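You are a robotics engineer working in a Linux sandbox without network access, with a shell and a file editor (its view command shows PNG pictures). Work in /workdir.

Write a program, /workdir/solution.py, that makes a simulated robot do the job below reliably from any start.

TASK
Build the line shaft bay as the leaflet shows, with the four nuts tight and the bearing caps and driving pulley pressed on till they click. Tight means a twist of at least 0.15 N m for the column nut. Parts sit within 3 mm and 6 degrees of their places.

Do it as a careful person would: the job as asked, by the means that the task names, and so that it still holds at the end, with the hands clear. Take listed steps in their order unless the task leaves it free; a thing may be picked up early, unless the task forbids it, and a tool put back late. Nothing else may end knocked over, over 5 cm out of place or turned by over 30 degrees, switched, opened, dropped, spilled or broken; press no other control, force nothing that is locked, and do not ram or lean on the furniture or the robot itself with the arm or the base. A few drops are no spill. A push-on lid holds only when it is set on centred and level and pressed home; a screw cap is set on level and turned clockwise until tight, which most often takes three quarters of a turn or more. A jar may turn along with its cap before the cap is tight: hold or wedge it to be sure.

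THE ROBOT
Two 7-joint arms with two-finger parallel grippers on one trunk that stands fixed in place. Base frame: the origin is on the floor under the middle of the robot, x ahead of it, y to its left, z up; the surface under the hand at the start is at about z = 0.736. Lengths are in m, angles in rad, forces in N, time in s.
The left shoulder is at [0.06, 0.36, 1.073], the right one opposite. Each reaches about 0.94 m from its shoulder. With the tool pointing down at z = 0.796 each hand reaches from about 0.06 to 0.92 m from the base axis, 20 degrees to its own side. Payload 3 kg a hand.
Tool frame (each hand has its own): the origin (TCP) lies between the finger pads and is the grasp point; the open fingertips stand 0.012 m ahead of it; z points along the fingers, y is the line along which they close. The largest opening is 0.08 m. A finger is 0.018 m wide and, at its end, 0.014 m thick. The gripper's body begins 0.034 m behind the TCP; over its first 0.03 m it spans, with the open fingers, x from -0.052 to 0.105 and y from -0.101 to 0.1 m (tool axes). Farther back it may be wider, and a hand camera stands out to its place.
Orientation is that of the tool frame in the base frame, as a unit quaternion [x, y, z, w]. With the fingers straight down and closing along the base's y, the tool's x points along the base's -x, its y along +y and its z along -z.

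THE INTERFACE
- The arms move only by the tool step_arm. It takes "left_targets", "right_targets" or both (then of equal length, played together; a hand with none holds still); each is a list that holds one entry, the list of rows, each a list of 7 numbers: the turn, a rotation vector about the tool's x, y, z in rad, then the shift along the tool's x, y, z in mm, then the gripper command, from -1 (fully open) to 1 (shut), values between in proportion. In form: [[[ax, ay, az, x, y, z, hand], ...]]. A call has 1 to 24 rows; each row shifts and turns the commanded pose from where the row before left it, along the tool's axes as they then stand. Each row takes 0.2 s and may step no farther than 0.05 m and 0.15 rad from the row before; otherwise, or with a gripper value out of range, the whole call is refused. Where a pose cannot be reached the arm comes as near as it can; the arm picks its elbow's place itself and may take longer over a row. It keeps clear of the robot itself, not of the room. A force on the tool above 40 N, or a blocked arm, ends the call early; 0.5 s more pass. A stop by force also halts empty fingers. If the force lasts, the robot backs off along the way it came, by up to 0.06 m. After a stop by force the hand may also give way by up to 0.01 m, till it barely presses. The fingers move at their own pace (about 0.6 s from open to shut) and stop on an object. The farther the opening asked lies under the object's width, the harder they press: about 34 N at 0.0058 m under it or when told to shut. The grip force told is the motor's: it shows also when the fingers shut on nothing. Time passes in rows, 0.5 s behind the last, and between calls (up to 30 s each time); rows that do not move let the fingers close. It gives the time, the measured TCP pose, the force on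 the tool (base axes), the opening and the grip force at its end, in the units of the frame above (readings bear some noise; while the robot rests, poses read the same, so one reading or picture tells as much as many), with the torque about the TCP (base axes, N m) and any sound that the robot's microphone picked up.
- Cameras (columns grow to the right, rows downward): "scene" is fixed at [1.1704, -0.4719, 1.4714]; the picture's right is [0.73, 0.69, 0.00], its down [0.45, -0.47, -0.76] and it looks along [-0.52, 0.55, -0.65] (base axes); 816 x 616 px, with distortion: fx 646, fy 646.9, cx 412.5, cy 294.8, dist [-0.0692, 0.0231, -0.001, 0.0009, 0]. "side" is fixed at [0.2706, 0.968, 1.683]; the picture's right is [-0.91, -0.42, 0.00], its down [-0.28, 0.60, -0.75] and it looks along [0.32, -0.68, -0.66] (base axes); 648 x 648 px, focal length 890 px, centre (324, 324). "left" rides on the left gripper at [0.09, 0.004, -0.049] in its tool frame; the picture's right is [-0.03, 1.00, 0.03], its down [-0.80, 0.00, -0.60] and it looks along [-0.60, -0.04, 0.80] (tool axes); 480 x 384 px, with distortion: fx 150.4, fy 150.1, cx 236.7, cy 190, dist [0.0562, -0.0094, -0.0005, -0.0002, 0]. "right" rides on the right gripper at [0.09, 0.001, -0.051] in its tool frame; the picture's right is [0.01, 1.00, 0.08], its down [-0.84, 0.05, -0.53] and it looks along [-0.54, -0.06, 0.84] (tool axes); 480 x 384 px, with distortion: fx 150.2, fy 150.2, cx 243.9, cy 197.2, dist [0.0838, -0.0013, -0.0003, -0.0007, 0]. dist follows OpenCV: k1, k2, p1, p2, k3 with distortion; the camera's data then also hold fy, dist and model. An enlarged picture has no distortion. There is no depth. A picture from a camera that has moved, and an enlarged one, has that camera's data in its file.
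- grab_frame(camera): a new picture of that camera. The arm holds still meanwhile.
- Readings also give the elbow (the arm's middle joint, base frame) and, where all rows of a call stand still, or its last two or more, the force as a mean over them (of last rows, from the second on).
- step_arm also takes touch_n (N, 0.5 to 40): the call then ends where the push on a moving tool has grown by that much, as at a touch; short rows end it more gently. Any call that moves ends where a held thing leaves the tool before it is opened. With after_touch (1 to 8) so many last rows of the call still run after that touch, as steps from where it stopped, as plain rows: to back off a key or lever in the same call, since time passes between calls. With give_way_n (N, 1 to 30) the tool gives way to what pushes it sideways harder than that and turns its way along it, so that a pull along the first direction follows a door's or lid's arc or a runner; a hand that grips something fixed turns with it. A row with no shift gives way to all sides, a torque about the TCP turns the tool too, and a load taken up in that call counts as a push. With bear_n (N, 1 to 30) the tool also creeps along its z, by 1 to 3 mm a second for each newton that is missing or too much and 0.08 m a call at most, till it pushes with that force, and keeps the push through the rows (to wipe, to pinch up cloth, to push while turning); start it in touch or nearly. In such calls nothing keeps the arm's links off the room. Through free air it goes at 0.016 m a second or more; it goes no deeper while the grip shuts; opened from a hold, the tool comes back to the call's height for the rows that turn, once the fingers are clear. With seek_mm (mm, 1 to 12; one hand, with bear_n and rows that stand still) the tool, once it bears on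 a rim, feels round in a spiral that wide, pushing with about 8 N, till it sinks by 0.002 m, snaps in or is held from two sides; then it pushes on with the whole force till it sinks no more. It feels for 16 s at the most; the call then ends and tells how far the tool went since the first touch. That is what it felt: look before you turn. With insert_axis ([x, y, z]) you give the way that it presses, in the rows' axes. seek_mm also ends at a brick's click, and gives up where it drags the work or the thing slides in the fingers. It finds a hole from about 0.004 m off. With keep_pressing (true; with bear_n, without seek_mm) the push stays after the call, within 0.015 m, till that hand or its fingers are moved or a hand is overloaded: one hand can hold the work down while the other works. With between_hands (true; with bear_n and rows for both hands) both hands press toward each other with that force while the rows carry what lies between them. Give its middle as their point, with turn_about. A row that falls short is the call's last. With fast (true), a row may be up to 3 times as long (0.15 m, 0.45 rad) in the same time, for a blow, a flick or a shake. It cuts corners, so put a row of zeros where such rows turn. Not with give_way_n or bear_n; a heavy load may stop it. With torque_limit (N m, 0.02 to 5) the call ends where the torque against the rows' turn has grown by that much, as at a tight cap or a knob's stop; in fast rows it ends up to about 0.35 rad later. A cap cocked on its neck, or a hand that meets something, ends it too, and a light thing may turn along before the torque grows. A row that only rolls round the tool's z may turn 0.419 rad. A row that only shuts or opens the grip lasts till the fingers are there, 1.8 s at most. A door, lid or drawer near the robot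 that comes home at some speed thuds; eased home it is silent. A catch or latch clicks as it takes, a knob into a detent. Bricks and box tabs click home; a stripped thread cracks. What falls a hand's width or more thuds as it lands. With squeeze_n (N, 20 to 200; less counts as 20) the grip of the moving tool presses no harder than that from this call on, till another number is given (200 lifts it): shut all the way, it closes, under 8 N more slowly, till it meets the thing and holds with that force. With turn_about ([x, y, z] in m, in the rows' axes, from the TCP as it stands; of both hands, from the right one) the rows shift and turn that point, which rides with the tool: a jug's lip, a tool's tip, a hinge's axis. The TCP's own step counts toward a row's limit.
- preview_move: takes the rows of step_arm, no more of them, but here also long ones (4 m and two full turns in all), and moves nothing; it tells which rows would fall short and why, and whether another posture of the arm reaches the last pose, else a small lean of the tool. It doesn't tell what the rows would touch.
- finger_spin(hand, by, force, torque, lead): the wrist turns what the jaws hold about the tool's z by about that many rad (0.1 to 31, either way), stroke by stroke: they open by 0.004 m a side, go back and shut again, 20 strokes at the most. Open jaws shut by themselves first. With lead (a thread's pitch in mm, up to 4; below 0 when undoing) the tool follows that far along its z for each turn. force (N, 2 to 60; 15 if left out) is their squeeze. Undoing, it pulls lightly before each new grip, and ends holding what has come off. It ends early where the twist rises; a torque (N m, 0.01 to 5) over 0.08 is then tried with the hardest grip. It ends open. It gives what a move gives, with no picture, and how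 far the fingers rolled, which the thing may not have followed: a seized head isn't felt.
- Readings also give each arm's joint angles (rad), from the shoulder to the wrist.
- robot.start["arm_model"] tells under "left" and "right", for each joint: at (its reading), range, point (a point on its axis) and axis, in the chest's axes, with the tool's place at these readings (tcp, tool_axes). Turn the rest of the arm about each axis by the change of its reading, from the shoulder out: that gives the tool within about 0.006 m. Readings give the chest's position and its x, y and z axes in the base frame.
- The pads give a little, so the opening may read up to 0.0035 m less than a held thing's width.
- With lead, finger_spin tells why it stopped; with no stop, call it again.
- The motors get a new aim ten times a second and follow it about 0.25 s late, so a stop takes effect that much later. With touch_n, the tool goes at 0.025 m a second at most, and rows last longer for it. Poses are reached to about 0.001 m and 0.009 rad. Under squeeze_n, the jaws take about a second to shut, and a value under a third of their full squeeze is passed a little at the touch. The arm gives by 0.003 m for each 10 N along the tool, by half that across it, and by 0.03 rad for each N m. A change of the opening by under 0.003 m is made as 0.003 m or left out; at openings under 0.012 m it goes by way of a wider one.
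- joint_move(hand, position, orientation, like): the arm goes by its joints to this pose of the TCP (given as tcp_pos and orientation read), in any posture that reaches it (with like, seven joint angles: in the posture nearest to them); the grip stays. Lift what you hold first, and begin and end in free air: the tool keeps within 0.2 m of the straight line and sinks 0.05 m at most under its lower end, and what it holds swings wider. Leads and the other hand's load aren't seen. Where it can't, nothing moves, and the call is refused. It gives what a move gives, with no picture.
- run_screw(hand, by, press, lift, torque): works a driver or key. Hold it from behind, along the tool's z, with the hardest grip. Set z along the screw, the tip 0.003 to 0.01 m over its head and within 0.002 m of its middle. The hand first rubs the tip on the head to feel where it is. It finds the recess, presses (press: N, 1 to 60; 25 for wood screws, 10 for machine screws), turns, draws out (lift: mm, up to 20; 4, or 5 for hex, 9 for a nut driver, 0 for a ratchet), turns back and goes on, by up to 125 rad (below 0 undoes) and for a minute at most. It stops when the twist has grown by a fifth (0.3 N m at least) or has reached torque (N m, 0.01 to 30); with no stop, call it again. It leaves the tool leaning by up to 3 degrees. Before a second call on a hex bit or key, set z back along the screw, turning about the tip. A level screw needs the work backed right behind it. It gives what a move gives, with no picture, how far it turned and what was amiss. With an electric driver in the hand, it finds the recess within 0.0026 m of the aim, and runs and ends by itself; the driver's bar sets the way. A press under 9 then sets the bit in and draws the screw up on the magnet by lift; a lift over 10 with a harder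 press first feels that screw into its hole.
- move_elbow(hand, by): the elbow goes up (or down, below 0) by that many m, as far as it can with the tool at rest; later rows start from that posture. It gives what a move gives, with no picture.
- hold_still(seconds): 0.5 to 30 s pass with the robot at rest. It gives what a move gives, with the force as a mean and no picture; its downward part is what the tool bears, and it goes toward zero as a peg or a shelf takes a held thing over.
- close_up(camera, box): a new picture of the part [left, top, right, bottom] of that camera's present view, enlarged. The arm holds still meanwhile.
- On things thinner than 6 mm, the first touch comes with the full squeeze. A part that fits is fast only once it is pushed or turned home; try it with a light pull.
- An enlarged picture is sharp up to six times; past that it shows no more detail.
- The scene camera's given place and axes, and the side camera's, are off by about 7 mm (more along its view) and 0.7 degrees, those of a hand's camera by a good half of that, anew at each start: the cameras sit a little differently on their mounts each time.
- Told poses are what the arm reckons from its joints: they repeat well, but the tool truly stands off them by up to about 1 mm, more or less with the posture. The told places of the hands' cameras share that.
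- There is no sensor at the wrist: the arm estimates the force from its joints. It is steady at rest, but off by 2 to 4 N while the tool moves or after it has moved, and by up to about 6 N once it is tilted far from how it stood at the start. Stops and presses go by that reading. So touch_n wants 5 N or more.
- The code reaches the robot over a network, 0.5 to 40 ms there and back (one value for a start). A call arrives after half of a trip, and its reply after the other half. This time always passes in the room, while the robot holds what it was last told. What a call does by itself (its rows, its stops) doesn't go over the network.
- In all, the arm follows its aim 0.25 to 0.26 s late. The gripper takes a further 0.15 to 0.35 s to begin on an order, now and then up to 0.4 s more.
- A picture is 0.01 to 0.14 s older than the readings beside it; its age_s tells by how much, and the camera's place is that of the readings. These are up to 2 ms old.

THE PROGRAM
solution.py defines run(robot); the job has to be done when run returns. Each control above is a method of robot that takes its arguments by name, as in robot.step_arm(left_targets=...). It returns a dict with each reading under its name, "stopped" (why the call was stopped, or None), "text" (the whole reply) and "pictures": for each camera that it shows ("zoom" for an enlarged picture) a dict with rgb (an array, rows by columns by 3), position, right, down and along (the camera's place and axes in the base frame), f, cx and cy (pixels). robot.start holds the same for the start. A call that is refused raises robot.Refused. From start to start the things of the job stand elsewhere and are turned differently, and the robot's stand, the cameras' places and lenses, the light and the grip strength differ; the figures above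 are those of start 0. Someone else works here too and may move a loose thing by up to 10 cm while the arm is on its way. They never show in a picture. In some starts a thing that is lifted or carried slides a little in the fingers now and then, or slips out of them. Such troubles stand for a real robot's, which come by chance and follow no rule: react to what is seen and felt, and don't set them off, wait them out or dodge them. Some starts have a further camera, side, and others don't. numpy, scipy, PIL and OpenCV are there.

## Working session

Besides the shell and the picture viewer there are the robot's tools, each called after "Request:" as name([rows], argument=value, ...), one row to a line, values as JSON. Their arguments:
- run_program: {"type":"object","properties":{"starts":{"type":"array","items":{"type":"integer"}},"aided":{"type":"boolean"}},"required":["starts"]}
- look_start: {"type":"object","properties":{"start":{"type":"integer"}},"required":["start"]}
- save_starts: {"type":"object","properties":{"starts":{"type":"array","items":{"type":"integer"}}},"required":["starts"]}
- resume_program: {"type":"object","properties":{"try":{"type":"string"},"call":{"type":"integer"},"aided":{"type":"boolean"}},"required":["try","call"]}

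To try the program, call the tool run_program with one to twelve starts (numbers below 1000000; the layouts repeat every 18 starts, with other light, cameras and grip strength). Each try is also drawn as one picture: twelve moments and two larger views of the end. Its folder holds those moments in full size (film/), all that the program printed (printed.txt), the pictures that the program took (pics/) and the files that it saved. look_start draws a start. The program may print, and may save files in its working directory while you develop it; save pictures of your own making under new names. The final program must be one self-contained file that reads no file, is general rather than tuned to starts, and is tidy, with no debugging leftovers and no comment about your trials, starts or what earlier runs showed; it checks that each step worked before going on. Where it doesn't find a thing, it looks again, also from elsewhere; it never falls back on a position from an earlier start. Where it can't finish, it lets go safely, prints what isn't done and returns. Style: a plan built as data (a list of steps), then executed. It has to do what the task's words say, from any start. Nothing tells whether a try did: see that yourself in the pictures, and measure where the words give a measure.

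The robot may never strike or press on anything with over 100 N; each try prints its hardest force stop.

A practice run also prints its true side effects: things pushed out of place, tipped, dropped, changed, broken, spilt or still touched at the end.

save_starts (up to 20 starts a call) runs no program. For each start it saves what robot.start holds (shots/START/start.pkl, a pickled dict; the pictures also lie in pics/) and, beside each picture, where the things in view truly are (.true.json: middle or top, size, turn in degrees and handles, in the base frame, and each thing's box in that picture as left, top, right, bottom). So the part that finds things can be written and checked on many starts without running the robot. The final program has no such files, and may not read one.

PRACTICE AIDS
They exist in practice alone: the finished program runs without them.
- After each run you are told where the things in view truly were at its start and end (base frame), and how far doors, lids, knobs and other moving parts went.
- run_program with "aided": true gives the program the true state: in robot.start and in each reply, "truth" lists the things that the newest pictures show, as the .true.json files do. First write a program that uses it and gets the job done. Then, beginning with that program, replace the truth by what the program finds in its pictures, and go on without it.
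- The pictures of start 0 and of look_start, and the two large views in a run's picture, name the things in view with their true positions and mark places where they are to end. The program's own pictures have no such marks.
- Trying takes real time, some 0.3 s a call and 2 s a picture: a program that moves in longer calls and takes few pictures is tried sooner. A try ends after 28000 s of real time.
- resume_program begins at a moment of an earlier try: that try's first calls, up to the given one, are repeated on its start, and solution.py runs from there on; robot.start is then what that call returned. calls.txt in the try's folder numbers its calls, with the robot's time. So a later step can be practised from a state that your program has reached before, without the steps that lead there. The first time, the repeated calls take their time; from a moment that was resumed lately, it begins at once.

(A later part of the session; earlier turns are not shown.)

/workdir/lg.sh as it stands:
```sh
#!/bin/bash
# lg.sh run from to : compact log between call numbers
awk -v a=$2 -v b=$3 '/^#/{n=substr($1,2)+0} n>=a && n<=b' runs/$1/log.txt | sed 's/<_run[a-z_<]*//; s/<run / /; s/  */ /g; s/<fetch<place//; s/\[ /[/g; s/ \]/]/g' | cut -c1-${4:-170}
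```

Request:
run_program(starts=[0,3,5,12,14,15])

```text
start 0: the program ran to its end; ended at 1511 s after 996 calls; force stops 0; side effects: none; picture: runs/022_start0/film.png
truly, at the start (base frame, m): bay floor middle [0.762, 0.062, 0.751], turned -100.0 degrees; bay column middle [0.836, 0.271, 0.803], turned -100.0 degrees; bay column middle [0.782, 0.262, 0.803], turned -70.0 degrees; bay column middle [0.881, -0.091, 0.803], turned -92.0 degrees; bay column middle [0.948, -0.145, 0.803], turned -110.0 degrees; bay girder middle [0.559, 0.366, 0.747], turned -62.0 degrees; shaft bearing middle [0.718, 0.281, 0.75], turned -74.0 degrees; bay girder middle [0.73, 0.429, 0.747], turned -83.0 degrees; shaft bearing middle [0.789, 0.357, 0.75], turned -91.0 degrees; line shaft middle [0.778, -0.219, 0.769], turned 177.0 degrees; column nut middle [0.624, 0.053, 0.744], turned -99.0 degrees; column nut middle [0.56, 0.06, 0.744], turned -108.0 degrees; column nut middle [0.619, -0.016, 0.744], turned -107.0 degrees; column nut middle [0.692, -0.099, 0.744], turned -88.0 degrees; bearing cap middle [0.623, 0.279, 0.748], turned -67.0 degrees; bearing cap middle [0.564, 0.32, 0.748], turned -56.0 degrees
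truly, at the end (base frame, m): bay floor middle [0.762, 0.062, 0.751], turned -100.0 degrees; bay column middle [0.803, -0.022, 0.823], turned -102.0 degrees; bay column middle [0.83, 0.126, 0.823], turned -101.0 degrees; bay column middle [0.722, 0.145, 0.823], turned -12.0 degrees; bay column middle [0.695, -0.002, 0.823], turned -102.0 degrees; bay girder middle [0.748, -0.012, 0.872], turned 81.0 degrees; shaft bearing middle [0.777, 0.134, 0.891], turned -100.0 degrees; bay girder middle [0.776, 0.135, 0.872], turned -100.0 degrees; shaft bearing middle [0.748, -0.012, 0.891], turned -101.0 degrees; line shaft middle [0.76, 0.048, 0.894], turned -11.0 degrees; column nut middle [0.83, 0.126, 0.885], turned -112.0 degrees; column nut middle [0.803, -0.022, 0.885], turned -149.0 degrees; column nut middle [0.695, -0.002, 0.885], turned -106.0 degrees; column nut middle [0.722, 0.145, 0.885], turned -148.0 degrees; bearing cap middle [0.748, -0.012, 0.911], turned -101.0 degrees; bearing cap middle [0.777, 0.134, 0.911], turned -101.0 degrees
732 left bearing: the bearing slipped out of the fingers
calls 996 real 1455

start 3: the program ran to its end; ended at 1212 s after 782 calls; force stops 0; side effects: none; picture: runs/022_start3/film.png
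truly, at the start (base frame, m): bay floor middle [0.779, -0.114, 0.763], turned -100.0 degrees; bay column middle [0.85, 0.065, 0.815], turned -90.0 degrees; bay column middle [0.869, 0.136, 0.815], turned -67.0 degrees; bay column middle [0.879, -0.299, 0.815], turned -139.0 degrees; bay column middle [0.826, -0.415, 0.815], turned -102.0 degrees; bay girder middle [0.693, 0.229, 0.76], turned -94.0 degrees; shaft bearing middle [0.737, 0.087, 0.763], turned -67.0 degrees; bay girder middle [0.761, 0.368, 0.76], turned -91.0 degrees; shaft bearing middle [0.643, 0.079, 0.763], turned -63.0 degrees; line shaft middle [0.728, -0.445, 0.781], turned -162.0 degrees; column nut middle [0.589, -0.085, 0.756], turned -92.0 degrees; column nut middle [0.635, 0.028, 0.756], turned -124.0 degrees; column nut middle [0.619, -0.147, 0.756], turned -97.0 degrees; column nut middle [0.602, -0.267, 0.756], turned -87.0 degrees; bearing cap middle [0.799, 0.134, 0.76], turned -74.0 degrees; bearing cap middle [0.631, 0.135, 0.76], turned -95.0 degrees
truly, at the end (base frame, m): bay floor middle [0.779, -0.114, 0.763], turned -100.0 degrees; bay column middle [0.738, -0.031, 0.835], turned -102.0 degrees; bay column middle [0.712, -0.179, 0.835], turned -102.0 degrees; bay column middle [0.846, -0.05, 0.835], turned 169.0 degrees; bay column middle [0.82, -0.198, 0.835], turned -101.0 degrees; bay girder middle [0.791, -0.041, 0.885], turned 81.0 degrees; shaft bearing middle [0.792, -0.041, 0.904], turned 80.0 degrees; bay girder middle [0.767, -0.188, 0.885], turned 81.0 degrees; shaft bearing middle [0.648, 0.103, 0.756], turned -57.0 degrees; line shaft middle [0.728, -0.445, 0.781], turned -162.0 degrees; column nut middle [0.846, -0.05, 0.897], turned -131.0 degrees;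 column nut middle [0.738, -0.031, 0.897], turned 179.0 degrees; column nut middle [0.712, -0.179, 0.897], turned -79.0 degrees; column nut middle [0.82, -0.198, 0.897], turned -98.0 degrees; bearing cap middle [0.799, 0.134, 0.76], turned -74.0 degrees; bearing cap middle [0.631, 0.135, 0.76], turned -95.0 degrees
717 left bearing: the bearing slipped out of the fingers
778 right bearing: no hand can bring a bearing to its place
779 right bearing: no hand can bring a bearing to its place
779 right bearing: no hand can bring a bearing to its place
779 right bearing: no hand can bring a bearing to its place
779 right bearing: no hand can bring a bearing to its place
779 FAILED 13
calls 782 real 1133

start 5: the program ran to its end; ended at 1490 s after 1162 calls; force stops 0; side effects: none; picture: runs/022_start5/film.png
truly, at the start (base frame, m): bay floor middle [0.769, -0.215, 0.764], turned -97.0 degrees; bay column middle [0.75, -0.044, 0.816], turned -109.0 degrees; bay column middle [0.84, 0.028, 0.816], turned -116.0 degrees; bay column middle [0.817, -0.412, 0.816], turned -117.0 degrees; bay column middle [0.775, -0.447, 0.816], turned -74.0 degrees; bay girder middle [0.759, 0.156, 0.76], turned -99.0 degrees; shaft bearing middle [0.647, -0.002, 0.764], turned -93.0 degrees; bay girder middle [0.769, 0.224, 0.76], turned -99.0 degrees; shaft bearing middle [0.798, 0.1, 0.764], turned -89.0 degrees; line shaft middle [0.66, -0.471, 0.782], turned 177.0 degrees; column nut middle [0.559, -0.12, 0.757], turned -131.0 degrees; column nut middle [0.641, -0.112, 0.757], turned -116.0 degrees; column nut middle [0.635, -0.205, 0.757], turned -150.0 degrees; column nut middle [0.53, -0.169, 0.757], turned -80.0 degrees; bearing cap middle [0.629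, 0.082, 0.761], turned -77.0 degrees; bearing cap middle [0.715, 0.01, 0.761], turned -103.0 degrees
truly, at the end (base frame, m): bay floor middle [0.769, -0.215, 0.764], turned -97.0 degrees; bay column middle [0.815, -0.296, 0.836], turned 172.0 degrees; bay column middle [0.706, -0.282, 0.836], turned 171.0 degrees; bay column middle [0.724, -0.133, 0.836], turned -8.0 degrees; bay column middle [0.833, -0.147, 0.836], turned -98.0 degrees; bay girder middle [0.78, -0.14, 0.885], turned 84.0 degrees; shaft bearing middle [0.78, -0.14, 0.905], turned -97.0 degrees; bay girder middle [0.761, -0.29, 0.885], turned 84.0 degrees; shaft bearing middle [0.761, -0.29, 0.905], turned 84.0 degrees; line shaft middle [0.769, -0.226, 0.907], turned 173.0 degrees; column nut middle [0.833, -0.147, 0.898], turned -154.0 degrees; column nut middle [0.706, -0.282, 0.898], turned -129.0 degrees; column nut middle [0.724, -0.133, 0.898], turned -116.0 degrees; column nut middle [0.815, -0.296, 0.898], turned -120.0 degrees; bearing cap middle [0.761, -0.29, 0.924], turned -96.0 degrees; bearing cap middle [0.78, -0.14, 0.924], turned -96.0 degrees
342 right girder: the girder is not where it was
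997 driving pulley: the pulley did not click
1037 driving pulley: the pulley did not click
1076 driving pulley: the pulley did not click
1115 driving pulley: the pulley did not click
1154 driving pulley: the pulley did not click
1154 FAILED 17
calls 1162 real 1553

start 12: the program ran to its end; ended at 2291 s after 1605 calls; force stops 0; side effects: none; picture: runs/022_start12/film.png
truly, at the start (base frame, m): bay floor middle [0.802, 0.139, 0.764], turned -94.0 degrees; bay column middle [0.793, 0.332, 0.816], turned -47.0 degrees; bay column middle [0.788, 0.447, 0.816], turned -79.0 degrees; bay column middle [0.869, -0.055, 0.816], turned -80.0 degrees; bay column middle [0.935, -0.113, 0.816], turned -101.0 degrees; bay girder middle [0.7, 0.475, 0.761], turned -62.0 degrees; shaft bearing middle [0.627, 0.359, 0.764], turned -71.0 degrees; bay girder middle [0.58, 0.614, 0.761], turned -86.0 degrees; shaft bearing middle [0.575, 0.282, 0.764], turned 101.0 degrees; line shaft middle [0.811, -0.175, 0.782], turned -173.0 degrees; column nut middle [0.657, 0.158, 0.757], turned -63.0 degrees; column nut middle [0.6, 0.247, 0.757], turned -97.0 degrees; column nut middle [0.567, 0.114, 0.757], turned -110.0 degrees; column nut middle [0.754, -0.031, 0.757], turned -35.0 degrees; bearing cap middle [0.644, 0.198, 0.761], turned -78.0 degrees; bearing cap middle [0.733, 0.399, 0.761], turned 98.0 degrees
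truly, at the end (base frame, m): bay floor middle [0.802, 0.139, 0.764], turned -94.0 degrees; bay column middle [0.851, 0.061, 0.836], turned -5.0 degrees; bay column middle [0.862, 0.21, 0.836], turned -95.0 degrees; bay column middle [0.752, 0.218, 0.836], turned -6.0 degrees; bay column middle [0.742, 0.069, 0.836], turned -95.0 degrees; bay girder middle [0.797, 0.064, 0.886], turned -93.0 degrees; shaft bearing middle [0.803, 0.105, 0.777], turned -161.0 degrees; bay girder middle [0.807, 0.214, 0.886], turned -93.0 degrees; shaft bearing middle [0.806, 0.214, 0.905], turned 86.0 degrees; line shaft middle [0.811, -0.175, 0.782], turned -173.0 degrees; column nut middle [0.742, 0.069, 0.898], turned -117.0 degrees; column nut middle [0.851, 0.061, 0.898], turned -105.0 degrees; column nut middle [0.862, 0.21, 0.898], turned -103.0 degrees; column nut middle [0.752, 0.218, 0.898], turned 48.0 degrees; bearing cap middle [0.644, 0.198, 0.761], turned -78.0 degrees; bearing cap middle [0.733, 0.399, 0.761], turned 98.0 degrees
840 right bearing: the bearing slipped out of the fingers
1055 right bearing: a bearing is not to be seen
1266 right bearing: a bearing is not to be seen
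1439 right bearing: the bearing is not where it was
1603 right bearing: a bearing is not to be seen
1603 FAILED 13
calls 1605 real 1782

start 14: the program ran to its end; ended at 1534 s after 1145 calls; force stops 0; side effects: none; picture: runs/022_start14/film.png
truly, at the start (base frame, m): bay floor middle [0.759, -0.131, 0.756], turned -94.0 degrees; bay column middle [0.888, 0.051, 0.808], turned -119.0 degrees; bay column middle [0.932, 0.147, 0.808], turned -147.0 degrees; bay column middle [0.842, -0.382, 0.808], turned -73.0 degrees; bay column middle [0.867, -0.465, 0.808], turned -59.0 degrees; bay girder middle [0.731, 0.226, 0.752], turned -99.0 degrees; shaft bearing middle [0.632, 0.055, 0.755], turned 89.0 degrees; bay girder middle [0.815, 0.31, 0.752], turned -75.0 degrees; shaft bearing middle [0.62, 0.108, 0.755], turned -100.0 degrees; line shaft middle [0.692, -0.404, 0.774], turned 146.0 degrees; column nut middle [0.596, -0.03, 0.749], turned -113.0 degrees; column nut middle [0.597, -0.098, 0.749], turned -96.0 degrees; column nut middle [0.603, -0.175, 0.749], turned -61.0 degrees; column nut middle [0.56, -0.181, 0.749], turned -88.0 degrees; bearing cap middle [0.832, 0.137, 0.753], turned 112.0 degrees; bearing cap middle [0.787, 0.102, 0.753], turned -81.0 degrees
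truly, at the end (base frame, m): bay floor middle [0.759, -0.131, 0.756], turned -94.0 degrees; bay column middle [0.71, -0.053, 0.828], turned 174.0 degrees; bay column middle [0.699, -0.202, 0.828], turned 175.0 degrees; bay column middle [0.82, -0.061, 0.828], turned -96.0 degrees; bay column middle [0.808, -0.21, 0.828], turned -95.0 degrees; bay girder middle [0.765, -0.057, 0.877], turned -94.0 degrees; shaft bearing middle [0.754, -0.207, 0.896], turned 86.0 degrees; bay girder middle [0.754, -0.207, 0.877], turned 87.0 degrees; shaft bearing middle [0.766, -0.057, 0.896], turned -94.0 degrees; line shaft middle [0.759, -0.144, 0.899], turned 176.0 degrees; column nut middle [0.71, -0.053, 0.89], turned -124.0 degrees; column nut middle [0.82, -0.061, 0.89], turned -133.0 degrees; column nut middle [0.699, -0.202, 0.89], turned -41.0 degrees; column nut middle [0.808, -0.21, 0.89], turned -128.0 degrees; bearing cap middle [0.766, -0.057, 0.916], turned 85.0 degrees; bearing cap middle [0.754, -0.207, 0.916], turned -94.0 degrees
978 driving pulley: the pulley did not click
1019 driving pulley: the pulley did not click
1058 driving pulley: the pulley did not click
1097 driving pulley: the pulley did not click
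1137 driving pulley: the pulley did not click
1137 FAILED 17
calls 1145 real 1535

start 15: the program ran to its end; ended at 1777 s after 1251 calls; force stops 0; side effects: none; picture: runs/022_start15/film.png
truly, at the start (base frame, m): bay floor middle [0.717, -0.124, 0.758], turned -109.0 degrees; bay column middle [0.812, 0.088, 0.81], turned -62.0 degrees; bay column middle [0.907, 0.127, 0.81], turned -136.0 degrees; bay column middle [0.819, -0.327, 0.81], turned -88.0 degrees; bay column middle [0.84, -0.404, 0.81], turned -113.0 degrees; bay girder middle [0.776, 0.18, 0.754], turned -82.0 degrees; shaft bearing middle [0.824, 0.008, 0.757], turned -109.0 degrees; bay girder middle [0.67, 0.295, 0.754], turned -145.0 degrees; shaft bearing middle [0.764, 0.058, 0.757], turned -81.0 degrees; line shaft middle [0.669, -0.456, 0.776], turned 151.0 degrees; column nut middle [0.557, -0.091, 0.751], turned -82.0 degrees; column nut middle [0.686, 0.075, 0.751], turned -117.0 degrees; column nut middle [0.582, -0.057, 0.751], turned -73.0 degrees; column nut middle [0.612, -0.282, 0.751], turned -118.0 degrees; bearing cap middle [0.612, -0.001, 0.755], turned -103.0 degrees; bearing cap middle [0.637, 0.044, 0.755], turned -76.0 degrees
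truly, at the end (base frame, m): bay floor middle [0.717, -0.124, 0.758], turned -109.0 degrees; bay column middle [0.812, 0.088, 0.81], turned -62.0 degrees; bay column middle [0.907, 0.127, 0.81], turned -136.0 degrees; bay column middle [0.819, -0.327, 0.81], turned -88.0 degrees; bay column middle [0.84, -0.404, 0.81], turned -113.0 degrees; bay girder middle [0.776, 0.18, 0.754], turned -82.0 degrees; shaft bearing middle [0.824, 0.008, 0.757], turned -109.0 degrees; bay girder middle [0.67, 0.295, 0.754], turned -145.0 degrees; shaft bearing middle [0.764, 0.058, 0.757], turned -81.0 degrees; line shaft middle [0.669, -0.456, 0.776], turned 151.0 degrees; column nut middle [0.557, -0.091, 0.751], turned -82.0 degrees; column nut middle [0.686, 0.075, 0.751], turned -117.0 degrees; column nut middle [0.582, -0.057, 0.751], turned -73.0 degrees; column nut middle [0.612, -0.282, 0.751], turned -118.0 degrees; bearing cap middle [0.612, -0.001, 0.755], turned -103.0 degrees; bearing cap middle [0.637, 0.044, 0.755], turned -76.0 degrees
319 finding the parts: a column is not to be seen
550 finding the parts: a column is not to be seen
785 finding the parts: a column is not to be seen
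1015 finding the parts: a column is not to be seen
1248 finding the parts: a column is not to be seen
1248 FAILED 0
calls 1251 real 833
```

```bash
cd /workdir && ./lg.sh 022_start0 728 732 200 | grep -v "fit\|hold"; ./lg.sh 022_start3 713 717 200| grep -v "fit\|hold";  ./lg.sh 022_start12 828 841 200| grep -v "hold"; echo; grep -n "saved 17" runs/022_start{0,5}/log.txt;  ./lg.sh 022_start0 930 996 190 | grep -v "hold\|take\|go<"
```

```text
#728 t1207 step l take p[718.2 280.3 758.5] F[-0.5 -0.3 2.2] M-0.35 g31.5/34 
#729 t1208 step l take p[717.7 280.1 783.6] F[0.2 -0.4 0.1] M-0.22 g31.5/34 
#732 t1210 step l go<travel<place p[718.5 280.7 940.9] F[-0.6 -0.2 -0.2] M-0.13 g0.0/27 J[0.7 0.6 -0.7 1.7 0.5 1. -1.4] | heard: thud | stopped in row 5 (left hand): the held thing left the tool; the 
!! left bearing: the bearing slipped out of the fingers
#713 t1077 step r take p[643.7 78.4 770.7] F[0.4 1.8 1.6] M0.13 g31.7/31 
#714 t1078 step r take p[643.7 78.2 795.6] F[-1.3 0.4 -0.5] M-0.05 g31.7/31 
#717 t1081 step r go<travel<place p[643.9 78.9 885.2] F[-0.9 2.8 0.6] M0.10 g0.0/24 J[1.2 0.9 -0.7 1.3 0.4 1.1 1.6] | stopped in row 3 (right hand): the held thing left the tool; the commanded pose is
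!! left bearing: the bearing slipped out of the fingers
#828 t1287 step l take p[624.4 358.5 854.] F[1.6 -1.1 -0.2] M-0.07 g53.8/0 
 fit237 sight<take<fetch BEARING met 0.78 len 332 x [0.39 -0.76 -1.01 0. 0. 0.39]
 fit238 sight<take<fetch BEARING met 0.78 len 332 x [0.39 -0.76 -1.01 0. 0. 4.34]
 fit239 sight<take<fetch BEARING met 0.79 len 332 x [0.39 -0.76 -1.01 0. 0. -3.56]
#831 t1289 step l take p[626.3 357.8 807.2] F[1.9 -0.2 1.4] M0.00 g53.8/0 
 fit240 sight<take<fetch BEARING met 0.76 len 654 x [0.03 0.05 0.1 0. 0. -0.08]
#834 t1292 step l arrive<take<fetch p[626.2 357.9 773.] F[1.8 -1.6 -0.9] M-0.08 g53.8/0 
#835 t1293 step l take p[626.1 357.8 773.1] F[1.7 -1.7 -0.9] M-0.07 g31.4/36 
#836 t1294 step l take p[626.3 357.9 797.9] F[1.4 -1.8 0.1] M-0.06 g31.4/36 
 fit241 sight_held<take<fetch BEARING met 0.87 len 284 x [-0.04 0.12 0.13 0.08 0.3 -0.01]
#839 t1297 step l go<travel<place p[625.5 358.7 971.9] F[-0.2 -2.1 -0.8] M0.03 g31.4/36 J[0.4 0.2 -0.4 2.2 0.3 0.8 -1.5]
#840 t1300 step l go<travel<place p[806.9 83.7 974.4] F[1. -0.2 0.] M-0.11 g0.0/28 J[0.4 1. -0.2 0.9 0.3 1.3 -1.4] | heard: thud | stopped in row 10 (left hand): the held thing left the tool; the comm
!! right bearing: the bearing slipped out of the fingers
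#841 t1300 step l go<travel<stands p[802.9 84.7 1050.2] F[-0.5 -2.6 0.3] M-0.08 g0.0/28 J[0.4 0.9 -0.2 0.7 0.3 1.5 -1.4]

runs/022_start0/log.txt:1029:== saved 17 call 925 real 1348
runs/022_start5/log.txt:1004:== saved 17 call 921 real 1162
 fit291 sight_seat<sight_end<touch_end SHAFT met 0.59 len 61 x [1.53 0.73 0.61 0. 0. 0.]
#933 t1443 step l sight_end<touch_end<press_on p[716.6 203.1 936.5] F[0.4 -0.6 1.2] M-0.26 g39.5/0 
 fit292 sight_seat<sight_end<touch_end SHAFT met 0.48 len 102 x [0.82 0.77 0.38 0. 0. 0.]
#936 t1446 step l touch_end<press_on p[781.9 168.6 901.8] F[0. 0.4 2.6] M-0.28 g0.0/27 
#937 t1447 step l arrive<touch_end<press_on p[781.2 160.4 901.7] F[0.4 1.3 0.5] M-0.37 g0.0/27 
 fit298 sight_seat<sight_end<slide_on SHAFT met 0.77 len 11 x [0.03 -1.53 0.01 0. 0. 0.]
#955 t1468 step r sight_end<slide_on<press_on p[668.7 -63. 932.3] F[1. -0.8 -2.6] M0.25 g50.9/34 
 fit299 sight_seat<sight_end<slide_on SHAFT met 0.76 len 74 x [-0.19 -1.5 -0.39 0. 0. 0.]
 fit300 sight_held<slide_on<press_on PULLEY met 0.85 len 203 x [0.28 -0.43 0.19 0.03 -0.13 -0.12]
#959 t1471 step r slide_on<press_on p[736.5 -69.1 897.4] F[-1.2 -0.8 -1.1] M0.03 g50.9/34 
#960 t1472 step r arrive<slide_on<press_on p[737. -66.4 896.2] F[1.2 -1.2 -1.] M0.19 g50.9/34 
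#961 t1472 step r arrive<slide_on<press_on p[737.7 -65.2 896.6] F[1.2 -1.4 -1.6] M-0.03 g50.9/34 
#962 t1474 step r slide_on<press_on {'touch_n': 7} p[740.4 -45.3 896.7] F[-0.7 -5.7 -0.3] M0.00 g50.9/33 
#963 t1475 step l squeeze<slide_on<press_on p[781.1 161.2 901.9] F[-0.4 3.4 0.8] M-0.18 g0.0/26 R p[740.3 -45.1 896.6] F[-0.8 -6.8 -0.4] g50.9
#964 t1476 step l squeeze<slide_on<press_on p[780.8 161.5 901.9] F[0.6 4.3 0.8] M-0.22 g0.0/27 R p[740.7 -44.8 896.6] F[-2. -8.6 0.4] g50.9
#965 t1477 step l squeeze<slide_on<press_on p[781.1 161.5 902.] F[0. 5.4 0.9] M-0.22 g0.0/26 R p[740.9 -44.8 896.6] F[-2. -10.2 0.8] g50.9
#966 t1477 step l squeeze<slide_on<press_on p[780.8 162. 901.9] F[0.8 7.3 0.9] M-0.27 g0.0/26 R p[741.8 -44.5 896.8] F[-2.1 -10.3 0.9] g50.9
#967 t1478 step l squeeze<slide_on<press_on p[780.8 162.1 901.9] F[0.8 8.3 0.8] M-0.16 g0.0/26 R p[742. -44.3 896.8] F[-2.2 -12.4 0.1] g50.9
#968 t1479 step l squeeze<slide_on<press_on p[780.9 161.9 901.9] F[1. 9.9 0.4] M-0.19 g0.0/27 R p[742. -44.5 896.8] F[-2.2 -12.5 -0.3] g50.9
#969 t1480 step l squeeze<slide_on<press_on p[781. 162.2 902.] F[1.1 10.3 0.4] M-0.28 g0.0/27 R p[742.2 -44.1 896.8] F[-3.5 -14.3 -0.5] g50.9
#970 t1480 step l squeeze<slide_on<press_on p[781. 162. 901.9] F[0.9 7.6 0.3] M-0.24 g0.0/26 R p[741.6 -44.3 896.8] F[-1.6 -11.1 -0.9] g50.9
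#971 t1482 step r release<slide_on<press_on p[740.7 -39.4 896.7] F[0.6 0.8 -1.9] M0.18 g58.9/0 
#972 t1483 step r release<slide_on<press_on p[741.4 -40.3 941.8] F[0.3 0.2 -2.1] M0.04 g58.9/0 
 fit301 locate<touch_end<press_on PULLEY met 0.39 len 220 x [-0.76 1.38 0.34 0. 0. 0.]
 fit302 locate<touch_end<press_on PULLEY met 0.27 len 220 x [-0.35 0.29 -0.84 0. 0. 0.]
 fit303 locate<touch_end<press_on PULLEY met 0.37 len 220 x [-0.48 -0.96 -0.13 0. 0. 0.]
 fit304 locate<touch_end<press_on PULLEY met 0.35 len 219 x [0.21 0.59 0.21 0. 0. 0.]
 fit305 locate<touch_end<press_on PULLEY met 0.39 len 220 x [-0.76 1.29 -1.55 0. 0. 0.]
#977 t1488 step r touch_end<press_on p[737.3 -72.1 902.] F[0.4 -1. 0.9] M0.04 g11.8/0 
#978 t1489 step r arrive<touch_end<press_on p[738. -65.7 901.7] F[-0.4 -5.1 1.3] M0.05 g11.8/0 
#979 t1490 step r arrive<touch_end<press_on p[737.8 -65.5 901.7] F[0. -5.2 1.] M0.05 g11.8/0 
#980 t1491 step r arrive<touch_end<press_on p[738.4 -65. 901.6] F[-0.5 -5.9 -0.6] M0.19 g11.8/0 
#981 t1491 step l squeeze<press_on p[780.6 159.7 902.2] F[2. 4.4 0.5] M0.00 g0.0/27 R p[738.8 -64.9 901.6] F[-2.4 -7.3 0.5] g11.8
#982 t1492 step l squeeze<press_on p[780.6 159.7 902.2] F[1.7 6.4 0.4] M-0.01 g0.0/26 R p[738.7 -64.9 901.6] F[-2.1 -8.6 0.8] g11.8
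#983 t1493 step l squeeze<press_on p[780.7 160.2 901.9] F[1.6 6.8 0.4] M-0.01 g0.0/27 R p[739. -64.4 901.8] F[-3.4 -10.3 1.1] g11.8
#984 t1494 step l squeeze<press_on p[780.8 160.2 901.9] F[1.4 9.2 0.6] M-0.02 g0.0/26 R p[738.9 -64.4 901.8] F[-3.1 -11.7 1.] g11.8
#985 t1494 step l squeeze<press_on p[780.7 160.4 901.9] F[2.9 10. 0.2] M0.01 g0.0/26 R p[739.2 -64.1 901.9] F[-5.1 -13.3 1.5] g11.8
#986 t1495 step l squeeze<press_on p[780.7 160.4 901.9] F[2.8 10.3 0.2] M0.02 g0.0/26 R p[739.1 -63.9 901.9] F[-4.5 -14.1 1.6] g11.8
#987 t1496 step l squeeze<press_on p[780.7 160.5 901.9] F[2.9 12.4 0.4] M-0.07 g0.0/27 heard: snap | R p[739.5 -63.7 902.1] F[-5.7 -15.2 1.3] g11.4
#988 t1496 step l squeeze<press_on p[780.8 160.2 901.9] F[1.6 9.1 0.4] M-0.08 g0.0/27 R p[739. -63.6 901.6] F[-2. -10.3 0.2] g11.8
#989 t1497 step l press_on p[780.7 161.2 902.] F[0.6 -1.2 -0.1] M-0.15 g0.0/26 R p[737.1 -66.5 901.4] F[2.4 0.2 -1.3] g11.8
END
```

```bash
cd /workdir && for r in runs/0{09,1,2}*; do [ -f $r/log.txt ] && echo "$r lifts $(grep -c 'hold . sight_held<take' $r/log.txt) $(grep -A1 'left the tool' $r/log.txt | grep -v '^--' | cut -c1-75 | tr '\n' ';')"; done; grep -h "sight_held" runs/02[02]*/log.txt | grep fit | awk '{s=$0; sub(/.*x \[/,"",s); sub(/\]/,"",s); split(s,a," "); if ($5<0.6 || a[1]^2>0.8 || a[3]^2>0.8 || a[5]^2>1) print}' | cut -c1-110 | head -40
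```

```text
runs/009_start16 lifts 6 
runs/010_start16 lifts 2 
runs/011_start16 lifts 1 #429 t851 step l take<put<run  p[694.7  96.7 791.4] e[-3.12 -1.57 -3.36] F[;
runs/012_start16 lifts 0 
runs/013_start16 lifts 0 
runs/014_start16 lifts 4 
runs/015_start16 lifts 1 
runs/016_start0 lifts 0 
runs/016_start7 lifts 0 
runs/017_start1 lifts 12 #163 t198 step r take<fetch<place  p[ 788.7 -300.3  869. ] F[ 0.5 -0.8 -1. ;!! the column slipped out of the fingers;#312 t344 step l take<fetch<place  p[894.   85.5 869. ] F[ 0.8 -0.4  0.3] M;!! the column slipped out of the fingers;#706 t924 step r go<travel<place  p[671.8 -31.5 957.2] F[-0.3 -0.1  0.8] M-;!! the nut slipped out of the fingers;
runs/018_start1 lifts 0 
runs/019_start1 lifts 7 
runs/020_start0 lifts 18 
runs/020_start2 lifts 20 
runs/020_start7 lifts 4 #236 t254 step l go<travel<set_down  p[906.8  48.3 899.1] F[-2.5  0.5 -0.7];!! near right column: the column slipped out of the fingers;
runs/020_start9 lifts 22 
runs/021_start2 lifts 0 
runs/022_start0 lifts 18 #732 t1210 step l go<travel<place  p[718.5 280.7 940.9] F[-0.6 -0.2 -0.2] M;!! left bearing: the bearing slipped out of the fingers;
runs/022_start12 lifts 14 #840 t1300 step l go<travel<place  p[806.9  83.7 974.4] F[ 1.  -0.2  0. ] M;!! right bearing: the bearing slipped out of the fingers;
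runs/022_start14 lifts 18 
runs/022_start15 lifts 0 
runs/022_start3 lifts 14 #717 t1081 step r go<travel<place  p[643.9  78.9 885.2] F[-0.9  2.8  0.6] M;!! left bearing: the bearing slipped out of the fingers;
runs/022_start5 lifts 19 
   fit64 sight_held<place<_run_code COLUMN met 0.63 len 476 x [ 1.01 -0.06 -0.37  0.12 -0.56 -0.08]
   fit65 sight_held<place<_run_code COLUMN met 0.65 len 478 x [-1.14 -0.05  1.23  0.12  0.55 -0.08]
   fit66 sight_held<place<_run_code COLUMN met 0.62 len 478 x [ 3.21 -0.11 -1.84  0.11 -1.59 -0.07]
   fit259 sight_held<set_down<let_go SHAFT met 0.44 len 486 x [-0.14 -0.04  1.32  0.   -0.13  0.23]
   fit260 sight_held<set_down<let_go SHAFT met 0.66 len 526 x [-0.37  0.09  0.07  0.02  1.07  0.19]
   fit262 sight_held<set_down<let_go SHAFT met 0.64 len 522 x [ 0.27  0.03 -1.07  0.02 -1.53  0.22]
   fit275 sight_held<set_down<let_go SHAFT met 0.46 len 502 x [-0.16 -0.02  0.39  0.   -1.57  0.06]
   fit276 sight_held<set_down<let_go SHAFT met 0.51 len 498 x [ 0.03 -0.06  0.65  0.02  0.81  0.11]
   fit278 sight_held<set_down<let_go SHAFT met 0.63 len 526 x [-0.26 -0.04  1.12  0.04  1.47  0.1 ]
   fit291 sight_held<take<fetch SHAFT met 0.64 len 494 x [ 0.29 -0.12 -1.06  0.04 -1.64 -0.08]
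   fit292 sight_held<take<fetch SHAFT met 0.64 len 494 x [-0.64 -0.14  1.85  0.03  2.78 -0.06]
   fit251 sight_held<take<fetch SHAFT met 0.64 len 552 x [ 0.15 -0.06 -1.17 -0.02 -1.16 -0.11]
   fit252 sight_held<take<fetch SHAFT met 0.67 len 554 x [-0.39 -0.07 -0.21 -0.01  1.39 -0.05]
   fit60 sight_held<place<_run_code COLUMN met 0.67 len 487 x [-1.68  0.09  0.61  0.39  1.08 -0.12]
   fit61 sight_held<place<_run_code COLUMN met 0.71 len 484 x [ 2.28  0.   -0.82  0.37 -1.25 -0.  ]
   fit291 sight_held<take<fetch CAP met 0.52 len 146 x [-0.26  0.23 -0.16 -0.05  0.53  0.06]
   fit294 sight_held<take<fetch CAP met 0.79 len 149 x [ 0.82  0.16 -0.56 -0.08  1.99  0.1 ]
   fit297 sight_held<set_down<let_go CAP met 0.49 len 151 x [-0.46 -0.24 -0.21  0.03  0.07 -0.02]
   fit300 sight_held<set_down<let_go CAP met 0.84 len 158 x [ 0.67 -0.32 -0.47  0.02  1.94  0.04]
   fit252 sight_held<place<_run_module_as_main SHAFT met 0.58 len 474 x [-0.09 -0.11  0.52  0.01 -0.9  -0.  ]
   fit254 sight_held<place<_run_module_as_main SHAFT met 0.67 len 486 x [-0.47 -0.02  0.18  0.    1.25 -0.06]
   fit255 sight_held<place<_run_module_as_main SHAFT met 0.70 len 482 x [-0.01 -0.1  -1.03  0.03 -1.34 -0.01]
   fit265 sight_held<place<snap_on CAP met 0.25 len 149 x [-0.01  0.14  0.08  0.04  0.05 -0.02]
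   fit266 sight_held<place<snap_on CAP met 0.92 len 155 x [ 1.87  0.2  -1.25 -0.06 -0.47  0.1 ]
   fit267 sight_held<place<snap_on CAP met 0.92 len 155 x [ 1.76  0.2  -1.3  -0.06  0.95  0.1 ]
   fit268 sight_held<place<snap_on CAP met 0.92 len 155 x [ 1.99  0.2  -1.19 -0.06 -1.89  0.1 ]
   fit56 sight_held<set_down<make_room NUT met 0.06 len 53 x [ 0.04  0.02  0.04 -0.   -0.01 -0.  ]
   fit57 sight_held<set_down<make_room NUT met 0.82 len 56 x [-0.98  0.18  0.61 -0.03 -0.95  0.01]
   fit68 sight_held<place<_run_module_as_main COLUMN met 0.63 len 479 x [ 0.9   0.22 -0.74 -0.03 -0.72  0.08]
   fit69 sight_held<place<_run_module_as_main COLUMN met 0.61 len 478 x [-1.07  0.24  0.75 -0.01  0.29  0.11]
   fit70 sight_held<place<_run_module_as_main COLUMN met 0.62 len 477 x [ 2.76  0.19 -1.97 -0.05 -1.6   0.02]
   fit80 sight_held<place<_run_module_as_main COLUMN met 0.59 len 479 x [-0.36 -0.16  0.01 -0.06  0.24  0.07]
   fit81 sight_held<place<_run_module_as_main COLUMN met 0.58 len 477 x [ 0.17 -0.15 -0.1  -0.05 -0.35  0.09]
   fit82 sight_held<place<_run_module_as_main COLUMN met 0.58 len 477 x [ 2.   -0.11 -1.13 -0.02 -1.07  0.1 ]
   fit83 sight_held<place<_run_module_as_main COLUMN met 0.58 len 477 x [-1.3  -0.16  0.54 -0.07  0.81  0.06]
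   fit99 sight_held<place<_run_module_as_main COLUMN met 0.57 len 483 x [-0.23  0.03 -0.06 -0.06  0.22 -0.01]
   fit100 sight_held<place<_run_module_as_main COLUMN met 0.57 len 484 x [ 0.75  0.23 -0.57 -0.06 -0.53 -0.37]
   fit101 sight_held<place<_run_module_as_main COLUMN met 0.58 len 480 x [ 0.63 -0.   -0.6  -0.08 -0.4   0.36]
   fit102 sight_held<place<_run_module_as_main COLUMN met 0.55 len 485 x [-0.34  0.16  0.11 -0.15  0.25 -0.36]
   fit65 sight_held<place<_run_module_as_main COLUMN met 0.62 len 474 x [ 1.53 -0.04 -0.46 -0.16 -1.13 -0.03]
```

```bash
cd /workdir && ./lg.sh 022_start5 922 997 170 | grep -v "hold\|take\|go<" | sed 's/<press_on//; s/ M[-0-9.]*//' | awk '!/squeeze/ || NR%3==0'
```

```text
 fit291 sight_seat<sight_end<touch_end SHAFT met 0.63 len 77 x [0.33 0.54 -0.6 0. 0. 0.]
#929 t1258 step l sight_end<touch_end p[710.8 -74.2 949.4] F[-0.4 0. -1.2] g38.7/0 
 fit292 sight_seat<sight_end<touch_end SHAFT met 0.73 len 137 x [1.29 0.63 -1.43 0. 0. 0.]
#932 t1262 step l touch_end p[778. -106.2 912.9] F[-2.1 0.9 -1.7] g0.0/30 
#933 t1262 step l arrive<touch_end p[776.7 -114. 913.5] F[-2.3 1. -2.5] g0.0/30 
 fit298 sight_seat<sight_end<slide_on SHAFT met 0.72 len 19 x [0.31 0.87 -0.04 0. 0. 0.]
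#951 t1282 step r sight_end<slide_on p[682.1 -341.9 947.7] F[-1.2 1.5 -1.8] g50.7/38 
 fit299 sight_seat<sight_end<slide_on SHAFT met 0.72 len 113 x [0.3 0.9 -0.38 0. 0. 0.]
 fit300 sight_held<slide_on PULLEY met 0.81 len 206 x [-0.02 -0.17 -0.18 0.02 -0.06 -0.]
#955 t1285 step r slide_on p[753.2 -347.7 911.7] F[-3.3 1.4 -0.7] g50.7/38 
#956 t1286 step r arrive<slide_on p[754. -342.8 911.] F[-2.7 0.4 -1.6] g50.7/38 
#957 t1288 step r slide_on {'touch_n': 7} p[756.5 -321.1 910.9] F[-2.1 -1.3 -1.4] g50.7/38 
#960 t1290 step l squeeze<slide_on p[778.2 -113.9 913.5] F[-2.3 4.2 -0.8] g0.0/30 R p[756. -321.2 910.9] F[-2.5 -4.9 -1.5] g50.7
#963 t1292 step l squeeze<slide_on p[778.4 -114.2 913.2] F[-2.5 7.4 -0.6] g0.0/29 R p[756.6 -321.3 910.9] F[-2.8 -7.9 -1.1] g50.7
#966 t1294 step l squeeze<slide_on p[779.1 -114.4 913.1] F[-3.4 12.9 0.3] g0.0/29 R p[756.8 -321.3 910.9] F[-4.8 -13. -0.8] g50.7
#968 t1296 step r release<slide_on p[756.5 -315.6 911.] F[-2. 0.8 -0.5] g58.8/0 
#969 t1297 step r release<slide_on p[756.8 -315.6 956.8] F[-2.1 0.4 -2.4] g58.8/0 
 fit301 locate<touch_end PULLEY met 0.42 len 220 x [1.3 1.42 0.08 0. 0. 0.]
 fit302 locate<touch_end PULLEY met 0.38 len 220 x [0.26 -1.36 -0.52 0. 0. 0.]
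 fit303 locate<touch_end PULLEY met 0.36 len 220 x [0.15 -1.29 1.17 0. 0. 0.]
 fit304 locate<touch_end PULLEY met 0.37 len 220 x [0.06 -0.83 2.55 0. 0. 0.]
 fit305 locate<touch_end PULLEY met 0.42 len 220 x [1.29 1.31 -1.77 0. 0. 0.]
#974 t1302 step r touch_end p[752.9 -347.8 915.8] F[-1.4 -0.9 -0.3] g11.7/0 
#975 t1303 step r arrive<touch_end p[754.3 -344.2 915.7] F[-2.3 -4.2 -0.1] g11.7/0 
#976 t1304 step r arrive<touch_end p[754.3 -343. 915.8] F[-1.8 -6.2 -1.2] g11.7/0 
#977 t1304 step r arrive<touch_end p[754.2 -342.3 915.7] F[-1.4 -7.4 0.] g11.7/0 
#980 t1306 step l squeeze p[778.6 -116.3 913.5] F[-1.1 8.9 0.3] g0.0/30 R p[754.5 -342.6 915.9] F[-2.8 -10.7 1.] g11.7
#983 t1308 step l squeeze p[778.8 -116.4 913.3] F[-1.1 13.3 1.5] g0.0/30 R p[754.4 -342.6 915.9] F[-3.4 -14.6 0.8] g11.7
#986 t1310 step l squeeze p[779.3 -116.4 913.1] F[-0.8 16.4 0.1] g0.0/30 R p[754.9 -342.4 915.9] F[-4.6 -19.4 1.] g11.7
#989 t1313 step l squeeze p[780. -116.6 913.] F[-2.9 22.8 0.3] g0.0/30 R p[754.9 -342.6 916.] F[-5.6 -23.7 1.2] g11.7
#992 t1315 step l squeeze p[780.3 -116.7 913.1] F[-3.6 26.6 0.7] g0.0/29 R p[754.7 -342.6 916.] F[-5.7 -27.3 1.2] g11.7
#995 t1317 step l squeeze p[780.9 -117.2 913.2] F[-3.3 31.1 2.3] g0.0/30 R p[754.8 -342.8 916.] F[-6.3 -31.1 1.4] g11.7
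#997 t1318 step l press_on p[778.9 -116.2 912.7] F[0.4 7.4 -1.1] g0.0/29 R p[754.5 -342.2 915.9] F[-2. -10.3 0.4] g11.7
!! driving pulley: the pulley did not click
```

```bash
cd /workdir && ls && wc -l src/*.py
```

```text
__pycache__
build.py
data
dev.py
ed.py
lg.sh
main.py
montage.py
off.py
old
pics
runs
sheet.py
shots
sol_dev.py
solution.py
src
start0
states
t1.py
t10.py
t11.py
t12.py
t13.py
t14.py
t15.py
t16.py
t17.py
t2.py
t3.py
t4.py
t5.py
t6.py
t7.py
t8.py
t9.py
truth.py
tw.py
v
  183 src/10_geometry.py
   61 src/20_shapes.py
  230 src/30_vision.py
   73 src/35_chart.py
  212 src/40_arm.py
  315 src/50_bench.py
  165 src/60_survey.py
  326 src/70_skills.py
   46 src/80_plan.py
 1611 total
```

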